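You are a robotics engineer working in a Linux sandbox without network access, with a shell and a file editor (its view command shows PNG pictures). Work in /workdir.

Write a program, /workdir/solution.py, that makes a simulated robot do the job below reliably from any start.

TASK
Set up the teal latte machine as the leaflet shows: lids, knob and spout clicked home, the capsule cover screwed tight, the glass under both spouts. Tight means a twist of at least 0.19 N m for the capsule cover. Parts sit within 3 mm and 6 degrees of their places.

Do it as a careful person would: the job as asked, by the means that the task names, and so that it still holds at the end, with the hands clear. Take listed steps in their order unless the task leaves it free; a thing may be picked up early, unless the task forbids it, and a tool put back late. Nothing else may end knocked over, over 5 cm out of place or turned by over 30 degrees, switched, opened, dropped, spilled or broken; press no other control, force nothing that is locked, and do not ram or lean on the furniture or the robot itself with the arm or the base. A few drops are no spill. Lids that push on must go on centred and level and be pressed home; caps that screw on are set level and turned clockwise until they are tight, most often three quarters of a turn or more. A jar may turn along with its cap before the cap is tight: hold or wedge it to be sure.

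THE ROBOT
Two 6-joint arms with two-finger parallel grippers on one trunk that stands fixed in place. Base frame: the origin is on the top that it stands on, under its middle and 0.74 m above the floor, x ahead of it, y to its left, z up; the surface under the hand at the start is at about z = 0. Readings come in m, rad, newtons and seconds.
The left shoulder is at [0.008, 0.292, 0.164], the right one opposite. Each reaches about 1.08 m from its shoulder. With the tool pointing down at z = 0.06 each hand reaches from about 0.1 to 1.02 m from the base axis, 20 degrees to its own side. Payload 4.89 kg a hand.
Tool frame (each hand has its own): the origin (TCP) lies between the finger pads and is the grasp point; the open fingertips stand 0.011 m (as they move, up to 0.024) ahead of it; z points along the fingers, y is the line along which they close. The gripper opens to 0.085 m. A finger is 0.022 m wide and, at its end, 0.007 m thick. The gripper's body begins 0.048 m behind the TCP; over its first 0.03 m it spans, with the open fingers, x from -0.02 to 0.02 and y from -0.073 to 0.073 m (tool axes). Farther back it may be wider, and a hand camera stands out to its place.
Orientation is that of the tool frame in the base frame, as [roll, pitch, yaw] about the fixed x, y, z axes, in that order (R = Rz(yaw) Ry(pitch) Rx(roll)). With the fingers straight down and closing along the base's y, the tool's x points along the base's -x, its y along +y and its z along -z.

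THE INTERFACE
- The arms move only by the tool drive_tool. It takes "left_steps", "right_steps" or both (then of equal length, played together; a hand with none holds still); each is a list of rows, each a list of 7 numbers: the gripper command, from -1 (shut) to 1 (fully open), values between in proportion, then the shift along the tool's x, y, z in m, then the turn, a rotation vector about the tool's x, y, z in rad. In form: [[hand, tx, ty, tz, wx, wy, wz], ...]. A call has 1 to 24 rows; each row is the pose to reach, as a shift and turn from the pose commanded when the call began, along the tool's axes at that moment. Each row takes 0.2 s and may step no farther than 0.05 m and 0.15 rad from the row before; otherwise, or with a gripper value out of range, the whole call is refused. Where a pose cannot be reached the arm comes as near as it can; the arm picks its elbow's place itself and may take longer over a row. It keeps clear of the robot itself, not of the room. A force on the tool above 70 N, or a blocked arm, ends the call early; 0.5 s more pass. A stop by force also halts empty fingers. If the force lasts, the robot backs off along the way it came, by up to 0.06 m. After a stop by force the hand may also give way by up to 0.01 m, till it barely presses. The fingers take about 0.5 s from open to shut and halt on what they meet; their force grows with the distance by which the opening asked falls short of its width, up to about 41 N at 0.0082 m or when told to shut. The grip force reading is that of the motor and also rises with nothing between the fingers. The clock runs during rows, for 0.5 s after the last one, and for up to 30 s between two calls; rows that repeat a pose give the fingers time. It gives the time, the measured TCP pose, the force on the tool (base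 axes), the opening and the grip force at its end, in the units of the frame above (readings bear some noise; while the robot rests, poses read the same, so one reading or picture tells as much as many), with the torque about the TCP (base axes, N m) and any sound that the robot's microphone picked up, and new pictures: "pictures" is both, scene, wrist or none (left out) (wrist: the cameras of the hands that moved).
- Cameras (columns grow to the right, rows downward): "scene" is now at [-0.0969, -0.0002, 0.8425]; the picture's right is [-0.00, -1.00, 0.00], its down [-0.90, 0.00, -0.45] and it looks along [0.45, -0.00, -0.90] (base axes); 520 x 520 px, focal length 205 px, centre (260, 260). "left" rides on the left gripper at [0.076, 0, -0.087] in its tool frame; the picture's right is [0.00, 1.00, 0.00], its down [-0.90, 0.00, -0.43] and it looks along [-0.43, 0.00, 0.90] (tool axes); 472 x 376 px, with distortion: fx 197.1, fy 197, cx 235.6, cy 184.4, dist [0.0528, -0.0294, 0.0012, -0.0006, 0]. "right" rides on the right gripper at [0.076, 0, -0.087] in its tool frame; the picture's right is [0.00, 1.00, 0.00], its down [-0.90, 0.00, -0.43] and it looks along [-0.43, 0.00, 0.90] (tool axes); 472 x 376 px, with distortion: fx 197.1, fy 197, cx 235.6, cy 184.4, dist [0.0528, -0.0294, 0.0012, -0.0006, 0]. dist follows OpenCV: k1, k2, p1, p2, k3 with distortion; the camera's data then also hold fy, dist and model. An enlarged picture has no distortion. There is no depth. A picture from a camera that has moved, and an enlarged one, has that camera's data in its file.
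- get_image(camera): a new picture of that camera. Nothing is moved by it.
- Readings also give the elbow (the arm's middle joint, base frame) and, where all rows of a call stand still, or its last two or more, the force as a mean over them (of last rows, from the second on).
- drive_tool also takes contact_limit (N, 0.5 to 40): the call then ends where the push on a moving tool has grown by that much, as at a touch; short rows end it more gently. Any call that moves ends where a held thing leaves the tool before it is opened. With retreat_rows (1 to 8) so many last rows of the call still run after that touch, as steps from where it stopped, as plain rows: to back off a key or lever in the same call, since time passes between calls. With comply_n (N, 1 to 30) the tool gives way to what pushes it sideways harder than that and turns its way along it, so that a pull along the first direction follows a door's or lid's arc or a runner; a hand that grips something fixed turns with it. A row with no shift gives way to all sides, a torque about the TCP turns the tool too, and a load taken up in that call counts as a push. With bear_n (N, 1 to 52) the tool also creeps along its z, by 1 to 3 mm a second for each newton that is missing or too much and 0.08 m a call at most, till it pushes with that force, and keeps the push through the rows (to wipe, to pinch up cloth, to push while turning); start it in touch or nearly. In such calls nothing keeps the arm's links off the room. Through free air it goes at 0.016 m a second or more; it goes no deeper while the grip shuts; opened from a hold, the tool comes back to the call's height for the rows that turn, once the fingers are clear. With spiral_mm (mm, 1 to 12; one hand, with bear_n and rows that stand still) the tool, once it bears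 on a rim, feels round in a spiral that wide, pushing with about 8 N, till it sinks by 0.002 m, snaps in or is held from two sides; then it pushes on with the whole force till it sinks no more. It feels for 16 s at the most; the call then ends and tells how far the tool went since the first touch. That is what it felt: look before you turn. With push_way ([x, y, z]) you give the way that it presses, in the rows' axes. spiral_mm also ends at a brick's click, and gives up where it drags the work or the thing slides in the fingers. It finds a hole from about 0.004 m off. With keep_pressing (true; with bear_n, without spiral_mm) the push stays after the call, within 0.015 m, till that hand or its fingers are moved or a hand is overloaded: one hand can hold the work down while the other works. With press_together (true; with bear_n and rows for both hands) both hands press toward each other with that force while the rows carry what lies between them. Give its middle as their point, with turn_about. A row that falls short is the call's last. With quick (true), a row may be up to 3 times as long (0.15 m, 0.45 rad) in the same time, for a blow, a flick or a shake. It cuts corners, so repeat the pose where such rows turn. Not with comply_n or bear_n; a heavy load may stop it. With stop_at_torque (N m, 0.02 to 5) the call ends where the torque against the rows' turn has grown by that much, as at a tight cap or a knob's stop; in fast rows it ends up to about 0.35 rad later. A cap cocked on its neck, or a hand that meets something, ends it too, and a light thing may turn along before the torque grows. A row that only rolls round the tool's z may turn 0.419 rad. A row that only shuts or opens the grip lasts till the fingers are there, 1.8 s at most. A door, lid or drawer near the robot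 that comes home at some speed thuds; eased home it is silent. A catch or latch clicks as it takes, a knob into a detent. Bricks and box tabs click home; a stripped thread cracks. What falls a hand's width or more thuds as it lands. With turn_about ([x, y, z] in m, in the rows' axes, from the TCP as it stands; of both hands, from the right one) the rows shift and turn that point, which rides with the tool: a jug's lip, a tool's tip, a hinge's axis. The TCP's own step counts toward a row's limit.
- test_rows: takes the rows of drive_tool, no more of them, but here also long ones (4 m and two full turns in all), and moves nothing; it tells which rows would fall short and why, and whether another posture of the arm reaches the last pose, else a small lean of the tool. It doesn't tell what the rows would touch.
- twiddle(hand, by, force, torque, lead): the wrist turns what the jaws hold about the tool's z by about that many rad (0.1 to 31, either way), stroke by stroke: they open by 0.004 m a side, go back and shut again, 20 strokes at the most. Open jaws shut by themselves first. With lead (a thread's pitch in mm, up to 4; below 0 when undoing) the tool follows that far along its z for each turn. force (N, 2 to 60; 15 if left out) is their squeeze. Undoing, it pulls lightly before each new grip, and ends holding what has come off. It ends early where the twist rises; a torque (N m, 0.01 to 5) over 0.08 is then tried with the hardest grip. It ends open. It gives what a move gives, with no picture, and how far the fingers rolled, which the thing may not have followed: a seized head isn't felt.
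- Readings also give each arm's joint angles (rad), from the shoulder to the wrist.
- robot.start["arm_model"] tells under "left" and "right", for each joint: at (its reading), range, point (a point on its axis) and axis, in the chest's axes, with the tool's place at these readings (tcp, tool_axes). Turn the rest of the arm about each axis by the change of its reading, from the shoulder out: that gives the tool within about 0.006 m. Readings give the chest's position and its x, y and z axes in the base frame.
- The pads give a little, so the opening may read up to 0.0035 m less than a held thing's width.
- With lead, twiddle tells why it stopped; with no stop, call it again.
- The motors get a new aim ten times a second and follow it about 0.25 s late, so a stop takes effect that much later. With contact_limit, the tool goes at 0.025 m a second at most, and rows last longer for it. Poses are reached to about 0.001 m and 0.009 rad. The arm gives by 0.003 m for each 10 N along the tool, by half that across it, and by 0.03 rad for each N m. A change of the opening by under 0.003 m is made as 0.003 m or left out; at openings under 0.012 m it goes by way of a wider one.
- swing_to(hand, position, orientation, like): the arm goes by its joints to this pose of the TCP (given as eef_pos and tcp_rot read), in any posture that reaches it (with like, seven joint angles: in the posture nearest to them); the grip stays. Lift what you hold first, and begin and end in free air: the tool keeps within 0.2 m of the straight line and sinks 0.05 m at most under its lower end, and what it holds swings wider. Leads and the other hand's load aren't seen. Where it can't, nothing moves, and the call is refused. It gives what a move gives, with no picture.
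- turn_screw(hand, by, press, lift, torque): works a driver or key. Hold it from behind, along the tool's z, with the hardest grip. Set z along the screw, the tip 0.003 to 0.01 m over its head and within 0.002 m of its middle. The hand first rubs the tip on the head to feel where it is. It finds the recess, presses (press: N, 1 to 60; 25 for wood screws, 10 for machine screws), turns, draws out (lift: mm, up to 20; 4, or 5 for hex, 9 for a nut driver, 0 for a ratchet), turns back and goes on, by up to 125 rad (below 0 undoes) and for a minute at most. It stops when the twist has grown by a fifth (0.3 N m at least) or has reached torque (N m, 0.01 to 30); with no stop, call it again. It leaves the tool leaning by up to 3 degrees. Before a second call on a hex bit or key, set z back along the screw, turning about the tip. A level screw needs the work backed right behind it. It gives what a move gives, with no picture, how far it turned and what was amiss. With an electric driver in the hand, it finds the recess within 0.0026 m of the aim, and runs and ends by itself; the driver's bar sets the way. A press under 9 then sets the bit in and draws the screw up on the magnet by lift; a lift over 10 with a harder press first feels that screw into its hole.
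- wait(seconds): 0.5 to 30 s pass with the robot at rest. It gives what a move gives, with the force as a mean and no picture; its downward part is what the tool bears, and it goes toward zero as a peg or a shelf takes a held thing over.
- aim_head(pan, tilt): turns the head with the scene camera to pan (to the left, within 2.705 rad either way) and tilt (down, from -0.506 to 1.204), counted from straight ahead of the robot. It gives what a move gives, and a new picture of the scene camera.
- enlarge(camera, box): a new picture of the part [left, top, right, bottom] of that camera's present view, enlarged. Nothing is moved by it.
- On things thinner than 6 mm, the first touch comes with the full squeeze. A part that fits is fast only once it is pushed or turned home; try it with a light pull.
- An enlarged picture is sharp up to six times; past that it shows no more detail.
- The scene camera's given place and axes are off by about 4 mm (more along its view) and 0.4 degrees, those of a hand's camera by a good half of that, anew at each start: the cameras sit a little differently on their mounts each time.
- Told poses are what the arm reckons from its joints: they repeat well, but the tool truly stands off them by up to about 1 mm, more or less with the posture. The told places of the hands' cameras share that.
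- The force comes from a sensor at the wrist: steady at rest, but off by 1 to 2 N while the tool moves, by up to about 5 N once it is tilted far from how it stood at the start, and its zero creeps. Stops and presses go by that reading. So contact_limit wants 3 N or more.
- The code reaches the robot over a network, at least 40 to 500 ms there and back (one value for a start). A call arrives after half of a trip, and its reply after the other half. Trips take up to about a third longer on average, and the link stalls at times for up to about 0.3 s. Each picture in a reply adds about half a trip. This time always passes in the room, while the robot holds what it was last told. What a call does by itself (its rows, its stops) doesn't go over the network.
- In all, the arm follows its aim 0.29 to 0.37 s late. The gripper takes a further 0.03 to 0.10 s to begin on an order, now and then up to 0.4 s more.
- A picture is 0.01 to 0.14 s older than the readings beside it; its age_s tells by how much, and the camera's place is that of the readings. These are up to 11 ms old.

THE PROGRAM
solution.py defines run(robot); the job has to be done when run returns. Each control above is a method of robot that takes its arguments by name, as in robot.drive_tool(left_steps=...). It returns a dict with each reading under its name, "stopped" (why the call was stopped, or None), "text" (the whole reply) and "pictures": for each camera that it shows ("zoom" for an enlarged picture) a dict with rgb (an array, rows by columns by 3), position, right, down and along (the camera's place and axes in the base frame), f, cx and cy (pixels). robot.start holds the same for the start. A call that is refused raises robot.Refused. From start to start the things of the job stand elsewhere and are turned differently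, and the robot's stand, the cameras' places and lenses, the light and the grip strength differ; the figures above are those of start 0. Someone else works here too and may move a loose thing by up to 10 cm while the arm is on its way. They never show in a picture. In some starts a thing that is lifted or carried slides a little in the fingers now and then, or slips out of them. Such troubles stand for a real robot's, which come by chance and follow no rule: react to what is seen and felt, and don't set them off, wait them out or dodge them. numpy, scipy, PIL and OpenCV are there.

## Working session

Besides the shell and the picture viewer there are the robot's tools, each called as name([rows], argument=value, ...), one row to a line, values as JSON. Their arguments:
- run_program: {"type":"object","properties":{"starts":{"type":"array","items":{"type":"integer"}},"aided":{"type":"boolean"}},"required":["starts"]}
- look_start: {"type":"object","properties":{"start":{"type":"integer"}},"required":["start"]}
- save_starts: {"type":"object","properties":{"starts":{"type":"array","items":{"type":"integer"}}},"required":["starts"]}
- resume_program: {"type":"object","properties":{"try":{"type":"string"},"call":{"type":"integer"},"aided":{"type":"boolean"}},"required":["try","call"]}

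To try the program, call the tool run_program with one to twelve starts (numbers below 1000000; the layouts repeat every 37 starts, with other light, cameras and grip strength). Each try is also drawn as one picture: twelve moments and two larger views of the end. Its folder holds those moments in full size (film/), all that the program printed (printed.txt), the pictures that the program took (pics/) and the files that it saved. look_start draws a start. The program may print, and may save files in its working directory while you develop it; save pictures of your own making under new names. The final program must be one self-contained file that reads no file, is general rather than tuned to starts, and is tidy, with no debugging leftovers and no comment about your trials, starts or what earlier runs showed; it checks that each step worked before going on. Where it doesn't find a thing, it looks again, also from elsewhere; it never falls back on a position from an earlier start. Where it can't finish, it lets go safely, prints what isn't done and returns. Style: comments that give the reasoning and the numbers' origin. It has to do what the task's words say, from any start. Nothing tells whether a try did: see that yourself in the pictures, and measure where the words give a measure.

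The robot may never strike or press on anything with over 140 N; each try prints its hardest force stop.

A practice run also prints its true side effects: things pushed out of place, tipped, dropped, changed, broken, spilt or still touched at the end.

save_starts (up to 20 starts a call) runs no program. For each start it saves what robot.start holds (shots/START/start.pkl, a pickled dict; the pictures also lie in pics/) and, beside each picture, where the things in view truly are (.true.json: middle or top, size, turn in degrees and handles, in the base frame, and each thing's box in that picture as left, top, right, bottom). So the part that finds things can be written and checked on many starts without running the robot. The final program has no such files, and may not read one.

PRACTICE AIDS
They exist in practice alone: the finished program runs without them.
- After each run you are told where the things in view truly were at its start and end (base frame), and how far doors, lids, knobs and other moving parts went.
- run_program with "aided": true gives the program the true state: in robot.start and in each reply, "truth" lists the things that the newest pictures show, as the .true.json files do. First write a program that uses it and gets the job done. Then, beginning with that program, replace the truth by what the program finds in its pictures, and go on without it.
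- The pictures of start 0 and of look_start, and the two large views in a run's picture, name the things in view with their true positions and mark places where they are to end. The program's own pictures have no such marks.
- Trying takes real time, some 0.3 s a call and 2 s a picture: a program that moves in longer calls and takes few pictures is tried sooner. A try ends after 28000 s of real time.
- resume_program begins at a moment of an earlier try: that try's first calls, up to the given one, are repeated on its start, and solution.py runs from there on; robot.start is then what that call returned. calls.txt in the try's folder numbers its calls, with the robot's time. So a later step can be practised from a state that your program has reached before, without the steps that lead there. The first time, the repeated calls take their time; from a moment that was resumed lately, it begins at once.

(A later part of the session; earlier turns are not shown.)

View /workdir/runs/051_start1166/film.png

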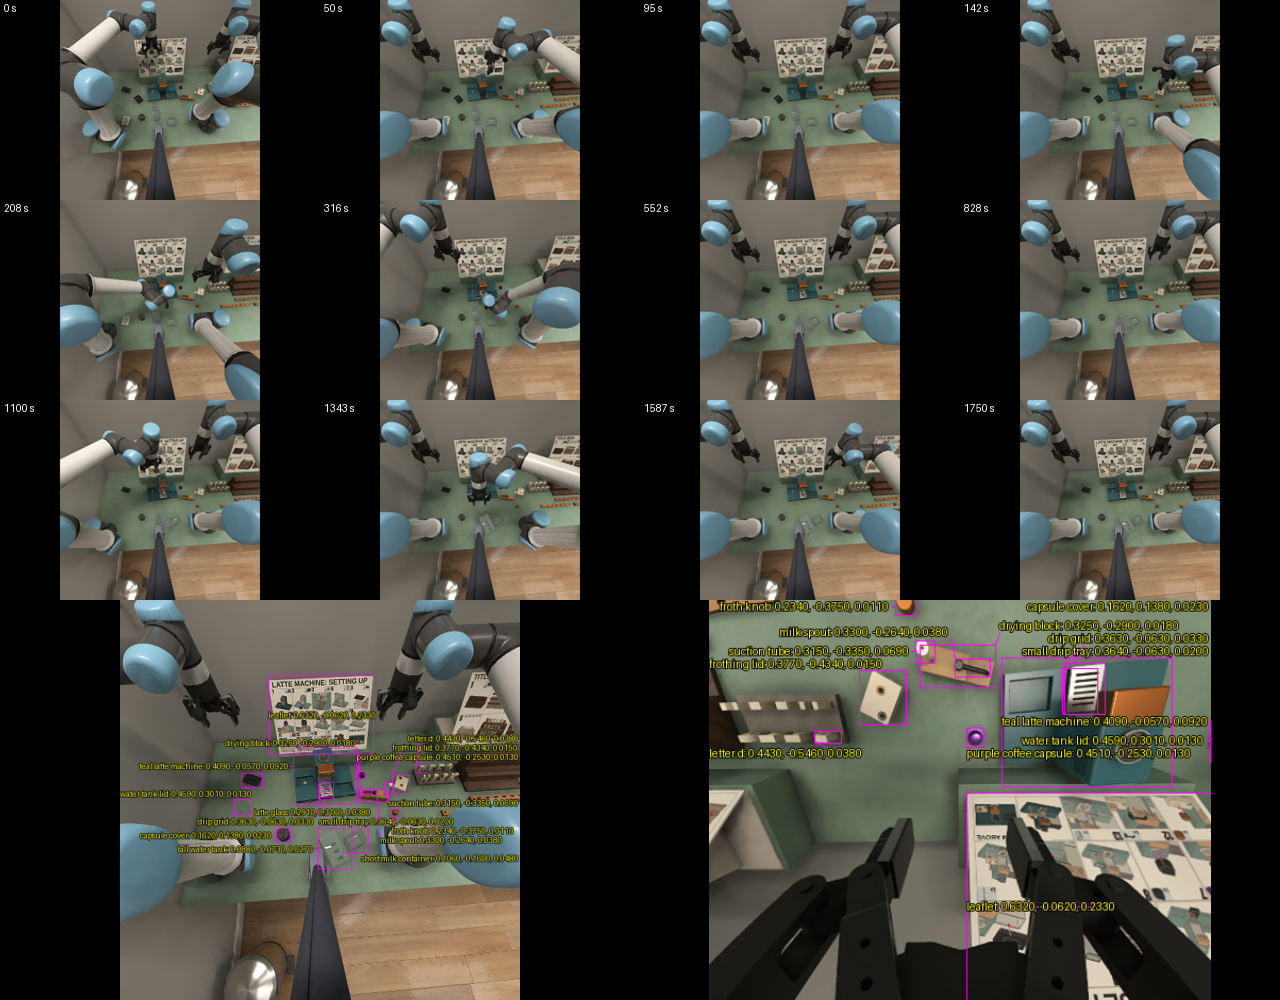

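```bash
cd /workdir && wc -l solution.py && cp solution.py /tmp/cur.py && python3 tools/build.py && cmp solution.py /tmp/cur.py && echo same && ls && ls runs | tail -15 && cat tools/build.py && cat tools/verify.py && head -c 1500 data/ends_047.txt
```

```text
2646 solution.py
built 2646 lines
same
data
dev
pics
runs
shots
solution.py
src
start0
tools
050_start1159
050_start1160
050_start1162
051_start1163
051_start1164
051_start1166
051_start1167
051_start1169
051_start1170
051_start1172
051_start1174
051_start1177
051_start1179
051_start1181
051_start1182
import sys,glob
parts=sorted(glob.glob('/workdir/src/*.py'))+['/workdir/dev/%s.py'%n for n in sys.argv[1:]]
open('/workdir/solution.py','w').write(''.join(open(p).read() for p in parts))
compile(open('/workdir/solution.py').read(),'solution.py','exec')
print('built',sum(1 for _ in open('/workdir/solution.py')),'lines')
import sys,math,numpy as np
# rows: start | machine x y yaw | name x y z yaw ...
SEAT=dict(tray=(3,-45,20,180),grid=(3,-45,33,180),tank=(-91,20,82.5,180),cont=(95,-45,60,180),tube=(109,-41,83,0),glass=(3,-46,78,0),
 tlid=(-91,20,159,180),cover=(3,25.2,198,0),flid=(95,-45,116,360),knob=(109,-41,142,0),spout=(45,-58,134,360))
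for line in open(sys.argv[1]):
    s,m,*ps=line.split('|'); mx,my,ma=map(float,m.split()); c,n=math.cos(math.radians(ma)),math.sin(math.radians(ma)); out=[]
    for name,p in zip(SEAT,ps):
        if not p.strip(): continue
        x,y,z,a=map(float,p.split()); u,v=c*(x-mx)+n*(y-my),-n*(x-mx)+c*(y-my); S=SEAT[name]
        out.append((math.dist((u,v,z),S[:3]),name,abs((a-ma+S[3]/2)%S[3]-S[3]/2) if S[3] else 0))
    print(s,'worst',[(round(d,1),k) for d,k,_ in sorted(out)[::-1][:3]],'worst turn',max(o[2] for o in out))
1143|340 -16 -90|295 -19 20 -90|294 -19 33 -90|360 75 82 -89|296 -111 60 90|300 -125 83 0|293 -18 78 0|360 75 159 -89|365 -19 198 0|296 -111 116 -90|300 -125 142 0|283 -61 134 -90
1141|359 -71 -90|314 -73 20 90|314 -72 33 -90|378 20 82 -90|314 -165 60 90|318 -179 83 0|313 -72 78 0|378 20 159 -90|384 -74 198 0|314 -165 116 -90|318 -179 142 0|301 -115 134 -90
1134|408 -68 -88|361 -73 20 93|361 -73 33 93|423 24 82 92|367 -164 60 92|372 -178 84 0|360 -73 78 0|423 24 159 92|433 -70 198 0|367 -164 117 -88|372 -178 143 0|353 -115 135 -88
1128|284 -18 -86|238 -24 20 94|238 -24 33 -86|299 74 82 94|246 -116 60 -86|252 -131 83 0|236 -24 78 0|299 74 159 -86|309 -19 198 0|246 -116 116 -86|251 -130 142 0|230 -67 134 -87
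1112|357 35 -91|312 33 20 89|311 33 33 89|379 124 82 89|311 -59 60 89|316 -73 83 0|310 33 78 0|379 124 159 -91|382 31 198 0|311 -59 116 -91|315 -73 142 0|299 -8 134 -91
1114|345 83 -90|300 80 20 -90|300 80 33 90|365 173 82 -90|301 -12 60 90|305 -25 83 0|299 80 78 0|365 173 159 -91|370 80 198 0|301 -12 116 -90|305 -26 142 0|288 38 134 -91
1118|306 -15 -88|261 -20 20 -88|261 -20 33 92|323 75 82 -88|264 -111 60 91|269 -125 83 0|259 -21 78 0|323 75 159 92|331 -18 198 0|264 -111 116 -89|269 -125 142 0|250 -61 134 -88
1136|356 -12 -88|311 -16 20 -88|311 -17 33 -88|373 79 82 -88|315 -108 60 92||309 -17 78 0|373 79 159 -88|381 -14 198 0|315 -108 116 -88|319 -122 142 0|301 -58 134 -88
1131|328 -14 -87|282 -19 20 -88|282 -18 33 92|344 78 82 -87|288 -111 60 -88|293 -124 83 0|282 -19 7
```

```bash
cd /workdir && wc -l src/* && grep -n "^def \|^class \|^    def " src/j_job.py src/h_plan.py src/i_look.py
```

```text
    96 src/a_geom.py
   162 src/b_shape.py
   313 src/c_kit.py
   255 src/d_view.py
   314 src/e_find.py
   241 src/f_arm.py
   269 src/g_cell.py
   300 src/h_plan.py
   258 src/i_look.py
   438 src/j_job.py
  2646 total
src/j_job.py:11:class Job(Surveyor):
src/j_job.py:15:    def measure(self, hand, part, afresh=False):
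src/j_job.py:35:    def measure_load(self, hand):
src/j_job.py:46:    def close_in(self, view, parts, pose):
src/j_job.py:63:    def measure_seat(self, hand, part):
src/j_job.py:79:    def measure_grid(self, view):
src/j_job.py:87:    def measure_hole(self, hand, part, spot):
src/j_job.py:96:    def grasp(self, plan):
src/j_job.py:123:    def take(self, plan):
src/j_job.py:130:    def set_down(self, hand, spot):
src/j_job.py:151:    def put(self, plan):
src/j_job.py:174:    def finish(self, hand, part, home):
src/j_job.py:191:    def put_right(self):
src/j_job.py:224:    def insert(self, hand, part, goal):
src/j_job.py:245:    def press(self, hand, force):
src/j_job.py:256:    def press_with_fingertips(self, hand, part):
src/j_job.py:271:    def screw(self, hand):
src/j_job.py:285:    def let_go(self, hand):
src/j_job.py:291:    def slide_tray(self, hand, out=TRAY_OUT):
src/j_job.py:303:    def check(self, hand, part, goal, pressed=True):
src/j_job.py:333:    def back_off(self):
src/j_job.py:346:    def choose(self, part):
src/j_job.py:354:    def home_of(self, part):
src/j_job.py:364:    def hand_on(self, plan, tries):
src/j_job.py:378:    def install(self, part):
src/j_job.py:413:    def wind_up(self):
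src/j_job.py:426:def run(robot):
src/h_plan.py:19:def chain(corners, count):
src/h_plan.py:24:def backed(tool):
src/h_plan.py:29:class Planner(Cell):
src/h_plan.py:32:    def __init__(self, robot):
src/h_plan.py:36:    def loose(self, places):
src/h_plan.py:39:    def seat_of(self, part, host=None):
src/h_plan.py:44:    def hover(self, part, pose, tool):
src/h_plan.py:55:    def way_in(self, part, goal):
src/h_plan.py:68:    def tray_push(self, hand, places, out=TRAY_OUT):
src/h_plan.py:83:    def fingertip_press(self, hand, part):
src/h_plan.py:95:    def rests(self, hand):
src/h_plan.py:100:    def options(self, part, pose, grips, places, line):
src/h_plan.py:123:    def takes(self, part, places):
src/h_plan.py:128:    def puts(self, part, goal, places, takes):
src/h_plan.py:147:    def plan(self, part, spot=None, taken=None):
src/h_plan.py:183:    def spots(self, part, here, rest):
src/h_plan.py:213:    def aside(self, part, helps, rest=np.eye(4)):
src/h_plan.py:225:    def parking(self, hand):
src/h_plan.py:238:    def reaches(self, part, goal, places):
src/h_plan.py:242:    def supposing(self, places):
src/h_plan.py:247:    def righting(self, part, twice=True):
src/h_plan.py:262:    def detour(self, part):
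src/i_look.py:12:class Surveyor(Planner):
src/i_look.py:15:    def __init__(self, robot):
src/i_look.py:22:    def idle(self, hand, rests):
src/i_look.py:30:    def retire(self, *hands):
src/i_look.py:36:    def middle_view(self):
src/i_look.py:40:    def tiles(self):
src/i_look.py:45:    def glance(self, thing, pose, hands, margin):
src/i_look.py:56:    def eye_at(self, hand, point, distance, heading, slant):
src/i_look.py:65:    def go_and_see(self, hand, thing, pose, margin, headings=np.arange(8) * 45 * DEG, distance=.38):
src/i_look.py:80:    def handiest(self, pose):
src/i_look.py:84:    def look_round(self, hand, thing, pose, margin):
src/i_look.py:90:    def close_look(self, thing, pose, margin, closer=False):
src/i_look.py:98:    def calibrate(self, hand):
src/i_look.py:125:    def get_bearings(self):
src/i_look.py:167:    def suspect(self, views):
src/i_look.py:171:    def review(self):
src/i_look.py:182:    def follow_hunches(self):
src/i_look.py:205:    def convincing(self, thing, pose, heaped=False):
src/i_look.py:216:    def dig_out(self, part, pose):
src/i_look.py:233:    def survey(self, part):
```

```bash
cd /workdir && cat src/j_job.py
```

```text
# ---------------------------------------------------------------- the job

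# Where a part lands on its seat's rim, it is tried at these offsets (m), in steps smaller than the tightest fit.
# The fingers centre it between them, so it is likelier to be off along the pads (x).
PECKS = sorted(((.9 * MM * (i + j % 2 / 2), .8 * MM * j) for i in range(-5, 5) for j in range(-3, 4)),
               key=lambda peck: math.hypot(peck[0] / 1.6, peck[1]))[:40]


class Job(Surveyor):

    # --- measuring

    def measure(self, hand, part, afresh=False):
        """Put a loose part's place right by a close look, or give it up if it isn't there."""
        pose = self.places[part]
        view = self.look(hand, apply(pose, part.shape.hull))
        view.places = without(self.places, part)
        # The tube, where it stands just in front of the lens, hides a whole part.
        if visible(view, part.shape, pose) < .2:
            return
        if afresh:
            # From some sides it can't be told which way a lying part's mouth points.
            lying = [attitude for attitude in self.attitudes([part]) if fallen(attitude[1])]
            _, _, self.places[part] = identify(view, lying, (part, pose))
            if lean_of(inv(pose) @ self.places[part]) > 30 * DEG:
                raise Trouble(f'the {part.name} lies otherwise than it seemed')
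        self.places[part], met = locate(view, part, pose)
        # The earlier look was good to 4 mm. A part that has been moved may still fit with some of its edges.
        if met < .45 or norm((middle_of(part, self.places[part]) - middle_of(part, pose))[:3, 3]) > 8 * MM:
            self.lose(part, pose)
            raise Trouble(f'the {part.name} does not show where it was')

    def measure_load(self, hand):
        """See how the load sits in the fingers, where it may have slid. If the picture doesn't tell, touch will."""
        part, pose = hand.load[0], hand.load_pose
        view = self.look(hand, apply(pose, part.shape.hull), .02)
        pads = hand.pose @ shift(z=fingertip(hand.width) - 7 * MM)
        # The rim of the hole under the tube looks much like the tube's own foot.
        found, met = seek(view, part.shape, pose, BY_ITS_HEAD if part in IN_BLOCK else IN_HAND, pads,
                          doubt=.12 if part is TUBE else .04)
        if met > .4 and visible(view, part.shape, pose) > .5:
            hand.load = part, inv(hand.pose) @ found

    def close_in(self, view, parts, pose):
        """Put a pose on the machine right by fitting the machine and these parts on it, as one body."""
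        seen = inv(view.pose) @ pose
        terms = [(view, thing.shape, lambda x, there=inv(pose) @ self.places[thing]: seen @ nudge(x) @ there)
                 for thing in (MACHINE, *parts)]
        # A recess has edges only 3 mm apart in the picture, so a plain fit may settle on the wrong one.
        plain = fit(terms, AS_A_WHOLE, (5, 3, 2, 1.2, .8, .8))
        rivals = [fit(terms, AS_A_WHOLE, (2, 1.2, .8, .8), start)
                  for start in hunt(view, MACHINE.shape, self.places[MACHINE], 2 * AS_A_WHOLE, pose)[:3]]
        x, met = max([plain] + rivals, key=lambda result: result[1] + .02 * (result is plain))
        # If the machine has been found anew in this very step, it is this picture that is poor.
        if met < .4 and not self.failures[MACHINE, len(self.seated)]:
            self.failures[MACHINE, len(self.seated)] += 1
            self.lose(MACHINE, self.places[MACHINE])
            raise Trouble('the machine does not show where it was')
        return pose @ nudge(x)

    def measure_seat(self, hand, part):
        """The seat as this camera sees it from here.

        The load is measured from the same place, so the errors of camera and arm cancel out.
        """
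        host = self.places[part.host]
        reach = max(part.radius + .015, .045)
        mouth = apply(host @ part.seat, [(x, y, part.depth) for x in (-reach, reach) for y in (-reach, reach)])
        view = self.look(hand, mouth, 0)
        # By itself a dark or a clear host can mislead.
        host = self.close_in(view, self.seated, host)
        closer, met = seek(view, part.host.shape, host, WITH_PLAY, host @ part.seat, doubt=.25)
        # The knob may hide all of the tube but a short arc, and that would fit any ring nearby.
        shown = len(view.edges(part.host.shape, inv(view.pose) @ host)[0]) > 30
        return self.seat_of(part, closer if shown and met > SEEN else host)

    def measure_grid(self, view):
        """The grid's pose in the frame of its place on the machine, and the share of its edges met."""
        home = self.close_in(view, [part for part in self.seated if part not in (TRAY, GRID)], self.places[GRID])
        # The tray can only slide outwards. The grid's slots repeat every 9.5 mm.
        found, met = max((seek(view, GRID.shape, home @ shift(y=-out), JOLTED, home @ shift(0, -out, .01))
                          for out in (0, .0095, .019)), key=lambda result: result[1])
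        return inv(home) @ found, met

    def measure_hole(self, hand, part, spot):
        """The hole in which a part is to wait: its own seat, if the spot lies that high, or else that in the block."""
        if spot[2, 3] > BLOCK.height:
            return self.measure_seat(hand, part)
        self.measure(hand, BLOCK)
        return self.places[BLOCK] @ IN_BLOCK[part]

    # --- taking

    def grasp(self, plan):
        part, hand, width, pose = plan.part, plan.hand, plan.grip.width, self.places[plan.part]
        self.idle(self.other(hand), [plan.rest])
        self.travel(hand, self.hover(part, pose, plan.tool))
        self.jaws(hand, opened(width))
        self.measure(hand, part, afresh=fallen(pose) and lies_flat(part, pose))
        goal = self.places[part] @ plan.tool
        self.go(hand, self.hover(part, self.places[part], plan.tool))
        reply = self.line(hand, goal, contact_limit=5)
        # The lowest grips leave only a millimetre under the fingers, so a touch at the very end is the bench.
        if norm(hand.pose[:3, 3] - goal[:3, 3]) > 3 * MM:
            # Where the robot won't come so near to itself, the same grip would only fail again.
            self.failures[hand, plan.grip] += 2 * ('out of reach' in reply['text'])
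            self.lose(part, self.places[part])
            raise Trouble(f'the fingers did not get down to the {part.name}')
        # Someone may have moved it meanwhile, so the last look comes just before the fingers shut.
        self.measure(hand, part)
        pose = self.places[part]
        self.settle(hand, pose @ plan.tool, within=.4 * MM)
        # The capsule is thin and gets half the squeeze.
        self.jaws(hand, width - (4 * MM if part is CAPSULE else 10 * MM))
        if not hand.opening + MM < hand.width < width + 2 * MM:
            self.jaws(hand, opened(width))
            self.lose(part, pose)
            raise Trouble(f'the fingers did not meet the {part.name}')
        hand.load = part, inv(hand.pose) @ self.places.pop(part)

    def take(self, plan):
        self.grasp(plan)
        self.go(plan.hand, self.hover(plan.part, plan.hand.load_pose, plan.tool), .012)
        self.measure_load(plan.hand)

    # --- placing

    def set_down(self, hand, spot):
        """Lower the load onto this spot of the bench till it touches, or into the hole there, and let go."""
        part = hand.load[0]
        self.travel(hand, hand.carrying_to(self.way_in(part, spot)[0]), .05)
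        self.measure_load(hand)
        if on_bench(part, spot):
            self.go(hand, hand.carrying_to(raised(spot, 8 * MM)), 8 * MM, contact_limit=5)
            self.line(hand, hand.carrying_to(raised(spot, -.02)), 2 * MM, contact_limit=4)
        else:
            spot = standing(*self.measure_hole(hand, part, spot)[:2, 3], yaw_of(spot), spot[2, 3])
            self.insert(hand, part, spot)
        pose = kept_level(part, spot, hand.load_pose)
        try:
            self.let_go(hand)
        finally:
            self.places[part] = pose
            # What is laid on its side may roll or tip, and has to be found anew.
            if fallen(pose) or part in self.dropped:
                self.dropped.add(part)
                self.lose(part, pose)

    def put(self, plan):
        part, hand = plan.part, plan.hand
        self.idle(self.other(hand), [plan.rest])
        # The machine may have been moved meanwhile, by up to 0.1 m.
        self.travel(hand, hand.carrying_to(self.way_in(part, self.seat_of(part) @ plan.spin)[0]), .11)
        self.measure_load(hand)
        goal = self.measure_seat(hand, part) @ plan.spin
        if part is GLASS:
            # It has only millimetres to spare over the grid's edge, and may have slid down in the fingers.
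            self.go(hand, hand.carrying_to(self.way_in(part, goal)[0]), contact_limit=5)
        self.insert(hand, part, goal)
        try:
            if part is COVER:
                self.screw(hand)
            elif part.catch and plan.grip in part.grips:
                # The pads hold some 25 N along them before they slide.
                self.press(hand, 18)
        finally:
            # Whatever goes wrong now, a pull at the part would take its host along.
            self.let_go(hand)
        self.places[part] = goal
        self.finish(hand, part, shift(*self.places[MACHINE][:3, 1] * TRAY_OUT * (part is TRAY)) @ goal)

    def finish(self, hand, part, home):
        """Bring a part that has entered its seat to this pose, and check it."""
        if part is TRAY:
            self.slide_tray(hand)
        elif part.catch and part is not COVER and not self.fast:
            # The spout may swing as the fingers let go, and once it has clicked it can't be turned any more.
            if part is SPOUT:
                self.check(hand, part, home, pressed=False)
            self.press_with_fingertips(hand, part)
        self.places[part] = home
        found = self.check(hand, part, home)
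        # What looks the same turned by half counts as unturned, since further seats go by its axes.
        seat = self.places[part.host] @ part.seat
        self.places[part] = seat @ turn(z=yaw_of(inv(seat) @ found) * (part is COVER))
        self.seated.append(part)
        self.shaken |= bool(part.catch)

    def put_right(self):
        """A click can jolt the tray and the grid, which lie loose. Push the tray back, or else refit the grid."""
        free = [hand for hand in self.handiest(self.places[GRID]) if not hand.load]
        for pushed in (False, True):
            if not (view := self.close_look(GRID, self.places[GRID], .03, closer=True)):
                return
            off, met = self.measure_grid(view)
            # The grid has 1 mm of play in the tray, so at 2 mm the tray may be at its limit.
            near = np.abs(off[:2, 3]).max() < (2.5 if pushed else 2) * MM
            if met > SEEN and near and off[2, 3] < 1.5 * MM and lean_of(off) < 2.5 * DEG:
                self.shaken = False
                return
            if pushed:
                break
            # A grid that rides on the tray's rim may lie some 4 mm farther in than the tray.
            out = np.clip(4 * MM - off[1, 3], 4 * MM, TRAY_OUT) if met > SEEN else TRAY_OUT
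            if hands := [hand for hand in free if self.tray_push(hand, self.places, out)]:
                self.retire(self.other(hands[0]))
                self.slide_tray(hands[0], out)
            elif any(self.tray_push(hand, without(self.places, *self.loose(self.places)), out) for hand in self.hands):
                # What stands in the way, or fills the hand that is needed, will be gone in its turn.
                return
            else:
                break
        if len(free) == 2 and self.failures[GRID, TRAY] < 4:
            self.failures[GRID, TRAY] += 1
            self.seated.remove(GRID)
            self.places[GRID] = self.places[GRID] @ off
            if met < SEEN:
                self.dropped.add(GRID)
                self.lose(GRID, self.places[GRID])
            raise Trouble('the drip grid has come out of the tray')

    def insert(self, hand, part, goal):
        """Lower the load till it lies in its seat, or on its catch. Where it meets the rim, try beside."""
        def entered():
            """The glass just stands on the grid. Other parts must be about halfway from rim to catch."""
            slack = np.clip(.4 * (part.depth - part.catch), 2 * MM, 5 * MM) if part.depth else 5 * MM
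            return hand.load_pose[2, 3] - goal[2, 3] < part.catch + slack

        # A push far from the pads would tip the part in the fingers; a thin stem may rub as it goes in.
        limit = 7 if part in (TUBE, KNOB, SPOUT) and np.hypot(*inv(hand.load[1])[:2, 3]) < .035 else 4
        for peck in PECKS[:1] * 2 + PECKS[1:] * bool(part.depth):
            _, entry, there = self.way_in(part, shift(*apply(turn(z=hand.pads_yaw), (*peck, 0))) @ goal)
            self.go(hand, hand.carrying_to(entry), 8 * MM, contact_limit=5)
            self.settle(hand, hand.carrying_to(entry), hand.load[1][:3, 3])
            self.line(hand, hand.carrying_to(raised(there, -3 * MM)), 1.5 * MM, contact_limit=limit)
            if not entered():
                self.measure_load(hand)
            if entered():
                return
            self.go(hand, raised(hand.pose, entry[2, 3] - hand.load_pose[2, 3]), 5 * MM)
        raise Trouble(f'the {part.name} does not go into its seat')

    def press(self, hand, force):
        """Push down till there is a click or this force. The arm gives, so that 3 mm add 7 N."""
        start, free, asked = hand.pose, hand.force[2], 0
        while not self.fast and hand.force[2] - free < force and asked < (force / 2 + 3) * MM:
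            asked += 3 * MM
            if self.drive(hand, [raised(hand.pose, -k * MM) for k in (1, 2, 3, 3, 3)])['stopped']:
                return
        if asked:
            # Rows count from the pose that was asked for: this only takes the strain off the arm.
            self.line(hand, raised(hand.pose, asked - (start[2, 3] - hand.pose[2, 3])), 4 * MM)

    def press_with_fingertips(self, hand, part):
        """Push a part home from above, with more than the 45 N that the stiffest catch takes."""
        way = self.fingertip_press(hand, part)
        if way is None:
            raise Trouble(f'no room to press the {part.name} home')
        self.jaws(hand, 0)
        self.travel(hand, way[0])
        for _ in range(2):
            self.go(hand, raised(way[1], 6 * MM), contact_limit=5)
            self.line(hand, raised(way[1], -4 * MM), 1.5 * MM, contact_limit=4)
            self.press(hand, 50)
            self.go(hand, way[0])
            if self.fast:
                return

    def screw(self, hand):
        """Turn the cover till it is tight: 0.3 N m, half as much again as is asked for."""
        rolled = 0
        for _ in range(4):
            text = self.call('twiddle', hand=hand.side, by=6.3, force=25, torque=.3, lead=2)['text']
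            rolled += float(re.search(r'rolled: ([-\d.]+)', text)[1])
            if 'torque asked' in text:
                break
        self.fast = 'torque asked' in text and rolled > 1.5 * math.pi
        if not self.fast:
            # Tight after less than three quarters of a turn, it sits cocked; never tight, it has missed the thread.
            self.call('twiddle', hand=hand.side, by=-min(rolled, 9) - 2, force=25, lead=-2)
            raise Trouble('the capsule cover has not run down its thread')

    def let_go(self, hand):
        if hand.load:
            self.places[hand.load[0]], hand.load = hand.load_pose, None
        self.jaws(hand, opened(hand.width + MM))
        self.go(hand, backed(hand.pose), .012)

    def slide_tray(self, hand, out=TRAY_OUT):
        way = self.tray_push(hand, self.places, out)
        if way is None:
            raise Trouble('no room to push the drip tray in')
        above, before, home = way
        self.jaws(hand, 0)
        self.travel(hand, above)
        self.go(hand, before, contact_limit=5)
        self.line(hand, between(before, home, 1 + 4 * MM / (out + PLAY)), 2.5 * MM, contact_limit=5)
        self.go(hand, before)
        self.go(hand, above)

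    def check(self, hand, part, goal, pressed=True):
        """See that a part has stayed in its seat, if need be by a second look from elsewhere. Gives its pose."""
        # Shut fingers hide much of it.
        if hand.opening < .01 and self.space(hand).gaps(hand.joints, .085)[0] > 3 * MM:
            self.jaws(hand, .085)
        # The cover's handle may have come to point anywhere.
        spins = part.turns[:12] if part is COVER else [np.eye(4)]
        goal = goal if pressed else raised(goal, part.catch)
        view = self.look(hand, apply(goal, part.shape.hull))
        for again in (False, True):
            view = again and self.go_and_see(hand, part, goal, .012, distance=.25) or view
            pose = max((goal @ spin for spin in spins), key=lambda pose: refit(view, part.shape, pose, LET_GO[0])[1])
            found, met = seek(view, part.shape, pose, LET_GO, middle_of(part, pose), doubt=.08)
            off = inv(goal) @ found
            # Without a click, only its height can tell that a part is past its catch. The cover has to be tight.
            past = not (part.catch and pressed) or part is not COVER and off[2, 3] < part.catch / 2
            askew = lean_of(off) if len(part.turns) > 2 else norm(rotvec(off))
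            placed = met > .4 and norm(off[:2, 3]) < 2.4 * MM and abs(off[2, 3]) < 3 * MM and askew < 4.5 * DEG
            if placed and (past or self.fast):
                return found
        if self.fast:
            print(f'The {part.name} is fast, but the pictures do not show it squarely in its place.')
            return found
        self.places[part] = found
        if met < SEEN:
            self.lose(part, goal)
        raise Trouble(f'the {part.name} does not sit in its place')

    # --- the whole job

    def back_off(self):
        """Bring a hand that is among things out into free air: up, back along itself, or out of the bay."""
        for hand in self.hands:
            space = self.space(hand)
            here = space.gaps(hand.joints, hand.width, hand.load)[0]
            if here < .015 or hand.pose[2, 3] < .12:
                lines = [chain([hand.pose, shift(*length * way) @ hand.pose], 5)[1:]
                         for way in (UP, -hand.pose[:3, 2], np.array([-1, 0, .03])) for length in (.07, .03)]
                gaps = np.array([space.gaps(hand.solve(line), hand.width, hand.load) for line in lines])
                merits = np.where(gaps.min(1) > min(here, 0) - 2 * MM, gaps.sum(1), -np.inf)
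                if np.isfinite(merits.max()):
                    self.line(hand, lines[merits.argmax()][-1], .01, contact_limit=10)

    def choose(self, part):
        """The plan that puts a part in, or that makes way for it; if need be, with both arms out of the way."""
        for _ in range(2):
            if plan := self.plan(part) or self.detour(part):
                return plan
            self.retire(*self.hands)
        return None

    def home_of(self, part):
        """Where a part that has entered its seat, and is not held, has to end; or None."""
        for spin in part.turns if part in self.places else ():
            seat = self.places[part.host] @ part.seat
            x, y, z = apply(inv(seat), self.places[part][:3, 3])
            if (abs(x) < 4 * MM and -4 * MM - TRAY_OUT * (part is TRAY) < y < 4 * MM and z < part.catch + 3 * MM
                    and norm(rotvec(inv(seat @ spin) @ self.places[part])) < 10 * DEG):
                return seat @ spin
        return None

    def hand_on(self, plan, tries):
        """Bring a load to where it was to go, by what is known now; or else set it down, to be taken afresh."""
        onward = self.plan(plan.part, plan.spot, plan) if tries < (4 if plan.part in IN_BLOCK else 2) else None
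        if onward and onward.spot is None:
            self.put(onward)
        elif onward:
            self.idle(self.other(plan.hand), [onward.rest])
            self.set_down(plan.hand, onward.spot @ onward.spin)
        elif (spot := self.parking(plan.hand)) is not None:
            self.set_down(plan.hand, spot)
        else:
            self.retire(*self.hands)
            raise Trouble(f'no room to set the {plan.part.name} down')

    def install(self, part):
        """Take a part to its seat and bring it home, setting aside what is in the way.

        If the grid turns out to have left its place, that comes first, and this part is left for later.
        """
        plan, tries, troubles, troubled, self.fast = None, 0, 0, False, False
        for _ in range(30):
            try:
                if troubled:
                    self.back_off()
                troubled = False
                self.survey(part)
                if self.shaken and GRID in self.seated:
                    self.put_right()
                if plan and plan.hand.load:
                    self.hand_on(plan, tries)
                # What will not go home at the second time is taken out and put in afresh.
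                elif plan and (home := self.home_of(part)) is not None and (self.fast or tries < 2):
                    self.finish(plan.hand, part, home)
                else:
                    plan, tries = self.choose(part), 0
                    if not plan:
                        break
                    self.take(plan)
            except Trouble as trouble:
                print(f'Trouble: {trouble}.')
                troubled, tries, troubles = True, tries + 1, troubles + 1
                if plan:
                    self.failures.update([(plan.hand, plan.grip), (plan.hand, plan.part)])
                if troubles > 12 or max(self.failures[MACHINE], self.failures[part]) > 2:
                    break
            if self.unfitted()[:1] != [part]:
                return
        raise Trouble(f'the {part.name} could not be fitted')

    def wind_up(self):
        """Set down what is still held, and bring the hands clear."""
        self.wary |= bool(self.missing())
        for hand in sorted(self.hands, key=lambda hand: not hand.load):
            try:
                self.back_off()
                if hand.load and (spot := self.parking(hand)) is not None:
                    self.set_down(hand, spot)
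                self.retire(hand)
            except Trouble as trouble:
                print(f'Trouble: {trouble}.')


def run(robot):
    job = Job(robot)
    try:
        while job.unfitted():
            job.install(job.unfitted()[0])
    except Exception as trouble:
        # Whatever the reason, the hands must not be left holding something, or among the things.
        print(f'Giving up: {trouble}.')
    job.wind_up()
    left = ', '.join(part.name for part in job.unfitted())
    print(f'Not fitted: {left}.' if left else 'The latte machine is set up.')
    if job.shaken:
        print('The drip tray and the grid may have slid out of place.')
```

```bash
cd /workdir && cat src/i_look.py
```

```text
# -------------------------------------------------------------- surveying

# A square of the bench, to be searched in one picture, and the places of such squares.
PATCH = Thing('patch', Shape().mark(110, 110, 0, 10).mark(55, 55, 0, 10))
PATCHES = [shift(x, y) for x in (.1, .3, .5) for y in (-.42, -.22, -.02, .18, .36, .54)]
# From this merit on, a guess is worth a close look.
HUNCH = .33


class Surveyor(Planner):
    """Finds the things: the scene camera gives hunches, which a hand's camera confirms."""

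    def __init__(self, robot):
        super().__init__(robot)
        self.ready = False
        self.unfound = set()
        # Where a fallen part has been looked for from several sides.
        self.dug = []

    def idle(self, hand, rests):
        """Bring an arm into one of these rests; if need be, the other arm makes way first."""
        other = self.other(hand)
        for aside in [other.joints, *self.rests(other)[:5]]:
            if self.gets_to(other, [aside]) and self.gets_to(hand, rests):
                return
        raise Trouble(f'no free way for the {hand.side} hand')

    def retire(self, *hands):
        for hand in hands:
            self.idle(hand, self.rests(hand)[:6])

    # --- looking

    def middle_view(self):
        """The scene camera's view of the middle of the bench, up to the leaflet's height."""
        return self.look(None, [(x, y, z) for x, z in ((.2, 0), (.72, .38)) for y in (-.3, .32)], 0)

    def tiles(self):
        """The scene camera's view of the whole bench, in six pictures that overlap."""
        return [self.look(None, [(x + a, y + b, 0) for a in (-.17, .17) for b in (-.19, .19)], 0)
                for x in (.15, .45) for y in (-.34, .02, .38)]

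    def glance(self, thing, pose, hands, margin):
        """A picture of a thing by the first of these cameras that has it in sight as it stands; or None."""
        for hand in hands:
            view = self.outlook(hand)
            sight = view.pose[:3, 3] - pose[:3, 3]
            # At six times, a hand's camera has 1.8 pixels to the millimetre at 0.65 m.
            near = hand is None or norm(sight) < min(.65, 1.5 * sight[2])
            if near and visible(view, thing.shape, pose) > (.6 if thing in (MACHINE, LEAFLET) else .9):
                return self.look(hand, apply(pose, thing.shape.hull), margin)
        return None

    def eye_at(self, hand, point, distance, heading, slant):
        """The tool pose from which the hand's camera looks at this point, this far off the vertical.

        The point is put 15 degrees above the picture's middle, where the fingers don't hide it.
        """
        sight = unit(hand.camera.on_carrier[:3, :3] @ (0, -math.tan(15 * DEG), 1))
        tool = turn(z=heading) @ turn(y=math.pi - slant + math.asin(-sight[0]))
        return shift(*point) @ tool @ shift(*-(hand.camera.on_carrier[:3, 3] + distance * sight))

    def go_and_see(self, hand, thing, pose, margin, headings=np.arange(8) * 45 * DEG, distance=.38):
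        """A picture of a thing from the place that shows most of it for the least way; or None."""
        self.retire(self.other(hand))
        points = apply(pose, thing.shape.hull)
        # Seen from 24 degrees off the vertical, both the top and the sides of a thing show well.
        slants, headings = np.transpose(list(itertools.product(np.array([24, 12, 36]) * DEG, headings)))
        joints = hand.solve([self.eye_at(hand, (points.min(0) + points.max(0)) / 2, distance, heading, slant)
                             for slant, heading in zip(slants, headings)])
        free = self.space(hand).gaps(joints, hand.width, hand.load) > .025
        ways = np.abs(joints - hand.joints) @ (1, 1, 1, .5, .5, .3) + 4 * np.abs(slants - 24 * DEG)
        merits = {k: visible(self.outlook(hand, joints[k]), thing.shape, pose) - .02 * ways[k]
                  for k in np.flatnonzero(free)}
        best = [joints[k] for k in sorted(merits, key=merits.get, reverse=True)[:3] if merits[k] > .2]
        return self.look(hand, points, margin) if self.gets_to(hand, best) else None

    def handiest(self, pose):
        """The hands, a free and near one first."""
        return sorted(self.hands, key=lambda hand: (bool(hand.load), norm(hand.foot - pose[:3, 3])))

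    def look_round(self, hand, thing, pose, margin):
        """Pictures of a thing from three sides, the machine's front among them, as far as the hand gets there."""
        headings = yaw_of(self.places[MACHINE]) + (90 - hand.mirror[1] * np.array([0, -80, 80])) * DEG
        return list(filter(None, (self.go_and_see(hand, thing, pose, margin, heading + np.array([0, -.3, .3]), .33)
                                  for heading in headings)))

    def close_look(self, thing, pose, margin, closer=False):
        """A picture of a thing by a hand's camera; or None."""
        hands = self.handiest(pose)
        views = (self.go_and_see(hand, thing, pose, margin, distance=.28 if closer else .38) for hand in hands)
        return not closer and self.glance(thing, pose, hands, margin) or next(filter(None, views), None)

    # --- the cameras' mounts

    def calibrate(self, hand):
        """Find how the hand's camera really sits, from views of the machine from three sides."""
        machine = self.places[MACHINE]
        views = self.look_round(hand, MACHINE, machine, .02)
        if len(views) < 2:
            raise Trouble(f'the {hand.side} hand finds no way round the machine')
        spread = np.r_[(10, 10, .3, .03, .03, 1) * MM_DEG, (3.5, 3.5, 3.5, .25, .25, .25) * MM_DEG]
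        # The machine may be 20 mm off and the camera 10 mm, as far as from one edge to the next. Each picture
        # by itself shows the sum of both errors; the camera's share turns with the hand, which tells them apart.
        shares, sums, starts = [], [], [np.zeros(12)]
        for view in views:
            found, _ = seek(view, MACHINE.shape, machine, (GUESSED, spread[:6]), machine, 0)
            shares.append(np.c_[(inv(view.told) @ machine)[:2, :2], -np.eye(2)])
            sums.append((inv(view.pose) @ found - inv(view.told) @ machine)[:2, 3])
            starts.append(np.r_[(inv(machine) @ found)[:3, 3], np.zeros(9)])
        for some in (views, *itertools.combinations(views, 2)):
            share, total = (np.concatenate([rows[views.index(view)] for view in some]) for rows in (shares, sums))
            starts.append(np.eye(12)[:, [0, 1, 6, 7]] @ np.linalg.lstsq(share, total, rcond=None)[0])
        terms = [(view, MACHINE.shape, lambda x, view=view: inv(view.told @ nudge(x[6:])) @ machine @ nudge(x[:6]))
                 for view in views]
        x, met = max((fit(terms, spread, (7, 5, 3, 2, 1.2, .8, .8), start) for start in starts),
                     key=lambda result: result[1])
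        if met < SEEN:
            raise Trouble(f'the {hand.side} camera does not show the machine where it was found')
        hand.camera.mount[:] = x[6:]
        self.places[MACHINE] = machine @ nudge(x[:6])

    def get_bearings(self):
        """Find the machine and the leaflet, and by the machine how the three cameras sit."""
        for thing in (MACHINE, LEAFLET, ROOM):
            self.places.pop(thing, None)
        views = [self.middle_view()]
        for hand in (*self.hands, None):
            for worth, thing, pose in candidates(self.attitudes([MACHINE, LEAFLET]), views):
                if worth > FOUND and vacant(thing, pose, self.places):
                    self.places.setdefault(thing, pose)
            if MACHINE in self.places and LEAFLET in self.places:
                break
            if hand is None:
                raise Trouble('the machine and its leaflet are not both in sight')
            self.retire(hand)
            views = [self.middle_view(), self.look(hand, [(.2, -.5, 0), (.2, .5, 0), (.7, 0, .4)], 0)]
        self.places[ROOM] = self.places[LEAFLET] = find_leaflet(views[0], self.places[LEAFLET])
        # The hunches keep the shoulders off the tall things while the hands go round the machine.
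        self.hunches = []
        self.suspect(self.tiles())
        guessed = self.places[MACHINE]
        for hand in self.hands:
            self.calibrate(hand)
        self.retire(*self.hands)
        view, machine = self.middle_view(), self.places[MACHINE]
        # The scene camera's error shifts all things about alike.
        error = shift(*machine[:3, 3] - guessed[:3, 3])
        self.hunches = [(thing, error @ pose) for thing, pose in self.hunches]
        start = np.r_[(inv(view.told) @ error @ view.pose)[:3, 3], view.mount[3:]]
        terms = [(view, MACHINE.shape, lambda x: inv(view.told @ nudge(x)) @ machine)]
        # The base has edges only 4 mm apart, so the fit is also begun a little to each side.
        spread = (4, 4, 6, .4, .4, .4) * MM_DEG
        mount, met = max((fit(terms, spread, (5, 5, 3, 2, 1.2, 1), start + side * step)
                          for step in np.diag(spread)[:3] for side in (-1, 0, 1)), key=lambda result: result[1])
        if met < SEEN:
            raise Trouble('the scene camera does not show the machine where the hands saw it')
        self.scene.mount[:] = mount
        # The room goes by the first picture, now with the camera's true pose: the leaflet may have been moved since.
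        self.places[ROOM] = self.places[LEAFLET] = find_leaflet(views[0], error @ self.places[LEAFLET])
        self.ready = True

    # --- keeping track

    def suspect(self, views):
        self.hunches += [(thing, pose) for worth, thing, pose in candidates(self.attitudes(self.missing()), views)
                         if worth > HUNCH]

    def review(self):
        """Someone else works here too: see that what stands loose, and is in sight, has stayed where it was."""
        for thing, pose in without(self.places, BENCH, MAST, LEAFLET, ROOM).items():
            view = on_bench(thing, pose) and self.glance(thing, pose, [*self.hands, None], .015)
            if view:
                found, met, _ = judge([view], thing, pose)
                if met < .4 or norm(found[:3, 3] - pose[:3, 3]) > 5 * MM:
                    self.lose(thing, pose)
        if view := self.glance(LEAFLET, self.places[LEAFLET], [None], .1):
            self.places[LEAFLET] = find_leaflet(view, self.places[LEAFLET])

    def follow_hunches(self):
        """Take a close look at each hunch, a closer one where that leaves a doubt, and keep what they show."""
        while hunches := self.open_hunches():
            hunch = thing, pose = hunches[0]
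            for closer in (False, True):
                worth, view = 0, self.close_look(*hunch, .04, closer)
                if view:
                    view.places = without(self.with_seated({**self.places, hunch[0]: hunch[1]}), hunch[0])
                    worth, thing, pose = identify(view, self.attitudes(self.missing()), hunch)
                aside = norm((middle_of(thing, pose) - middle_of(*hunch))[:2, 3]) > .015
                if aside or not HUNCH < worth <= FOUND:
                    break
            self.tried.append(hunch)
            # A part that has fallen next to something and fits none of its attitudes well may be held up by it.
            if thing in self.dropped and worth < .55 and self.dig_out(thing, pose if worth > HUNCH else hunch[1]):
                continue
            # Far from the picture's middle, only a very good fit is taken without a second look.
            if worth > (.7 if aside else self.convincing(thing, pose)):
                self.places[thing] = pose
                self.with_seated(self.places)
            elif aside and worth > HUNCH:
                self.hunches.insert(0, (thing, pose))

    def convincing(self, thing, pose, heaped=False):
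        """The merit from which a fit is believed.

        With many attitudes to choose from, a fallen thing fits much else by up to 0.6. So until a whole search has
        failed, more is asked of it where it is heaped, or farther from where it fell than things slide or roll.
        """
        if thing not in self.dropped or self.failures[thing]:
            return FOUND
        far = norm((pose - self.last_seen[thing])[:2, 3]) > .25
        return .62 if far else .56 if heaped else FOUND

    def dig_out(self, part, pose):
        """Look from several sides for a part that may lean or lie on something here. Tells whether it was found."""
        middle, others = middle_of(part, pose)[:3, 3], self.with_seated(without(self.places, BENCH))
        if (part not in PARTS or MACHINE not in others or clearance(apply(pose, part.shape.hull), others).min() > .03
                or any(norm(middle - spot) < .035 for spot in self.dug)):
            return False
        self.dug.append(middle)
        views = []
        for hand in self.handiest(pose):
            views += self.look_round(hand, part, pose, .06) if len(views) < 2 else []
        for view in views:
            view.places = others
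        worth, pose = rummage(views, part, pose) if len(views) > 1 else (0, pose)
        if worth > self.convincing(part, pose, heaped=True):
            self.places[part] = pose
        return part in self.places

    def survey(self, part):
        """Know where everything is. What has been searched for in vain is searched for again when its turn comes."""
        if not self.ready:
            self.get_bearings()
        self.review()
        self.follow_hunches()
        sought = set(self.missing()) - self.unfound | {MACHINE, part}
        patches = sorted(PATCHES, key=lambda patch: min(norm(patch[:3, 3] - point) for point in self.trail))
        for patch in [None] + patches:
            if not sought & set(self.missing()):
                break
            if patch is None:
                self.retire(*[hand for hand in self.hands if not hand.load])
            self.suspect([self.middle_view(), *self.tiles()] if patch is None
                         else list(filter(None, [self.close_look(PATCH, patch, .03)])))
            self.follow_hunches()
            # What lies on the machine's base doesn't stand out in the pictures of the bench.
            for x, y in (*itertools.product((-.095, .095), (-.045, .045)), (0, -.045)) if patch is None else ():
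                if part in self.dropped and part in self.missing() and MACHINE in self.places:
                    self.dig_out(part, self.places[MACHINE] @ shift(x, y, .028))
        self.hunches, self.tried, self.dug, self.unfound = [], [], [], set(self.missing())
        for thing in {MACHINE, part} & self.unfound:
            # Next time it is also looked for lying down.
            self.dropped.add(thing)
            self.failures[thing] += 1
            raise Trouble(f'the {thing.name} is nowhere to be seen')
```

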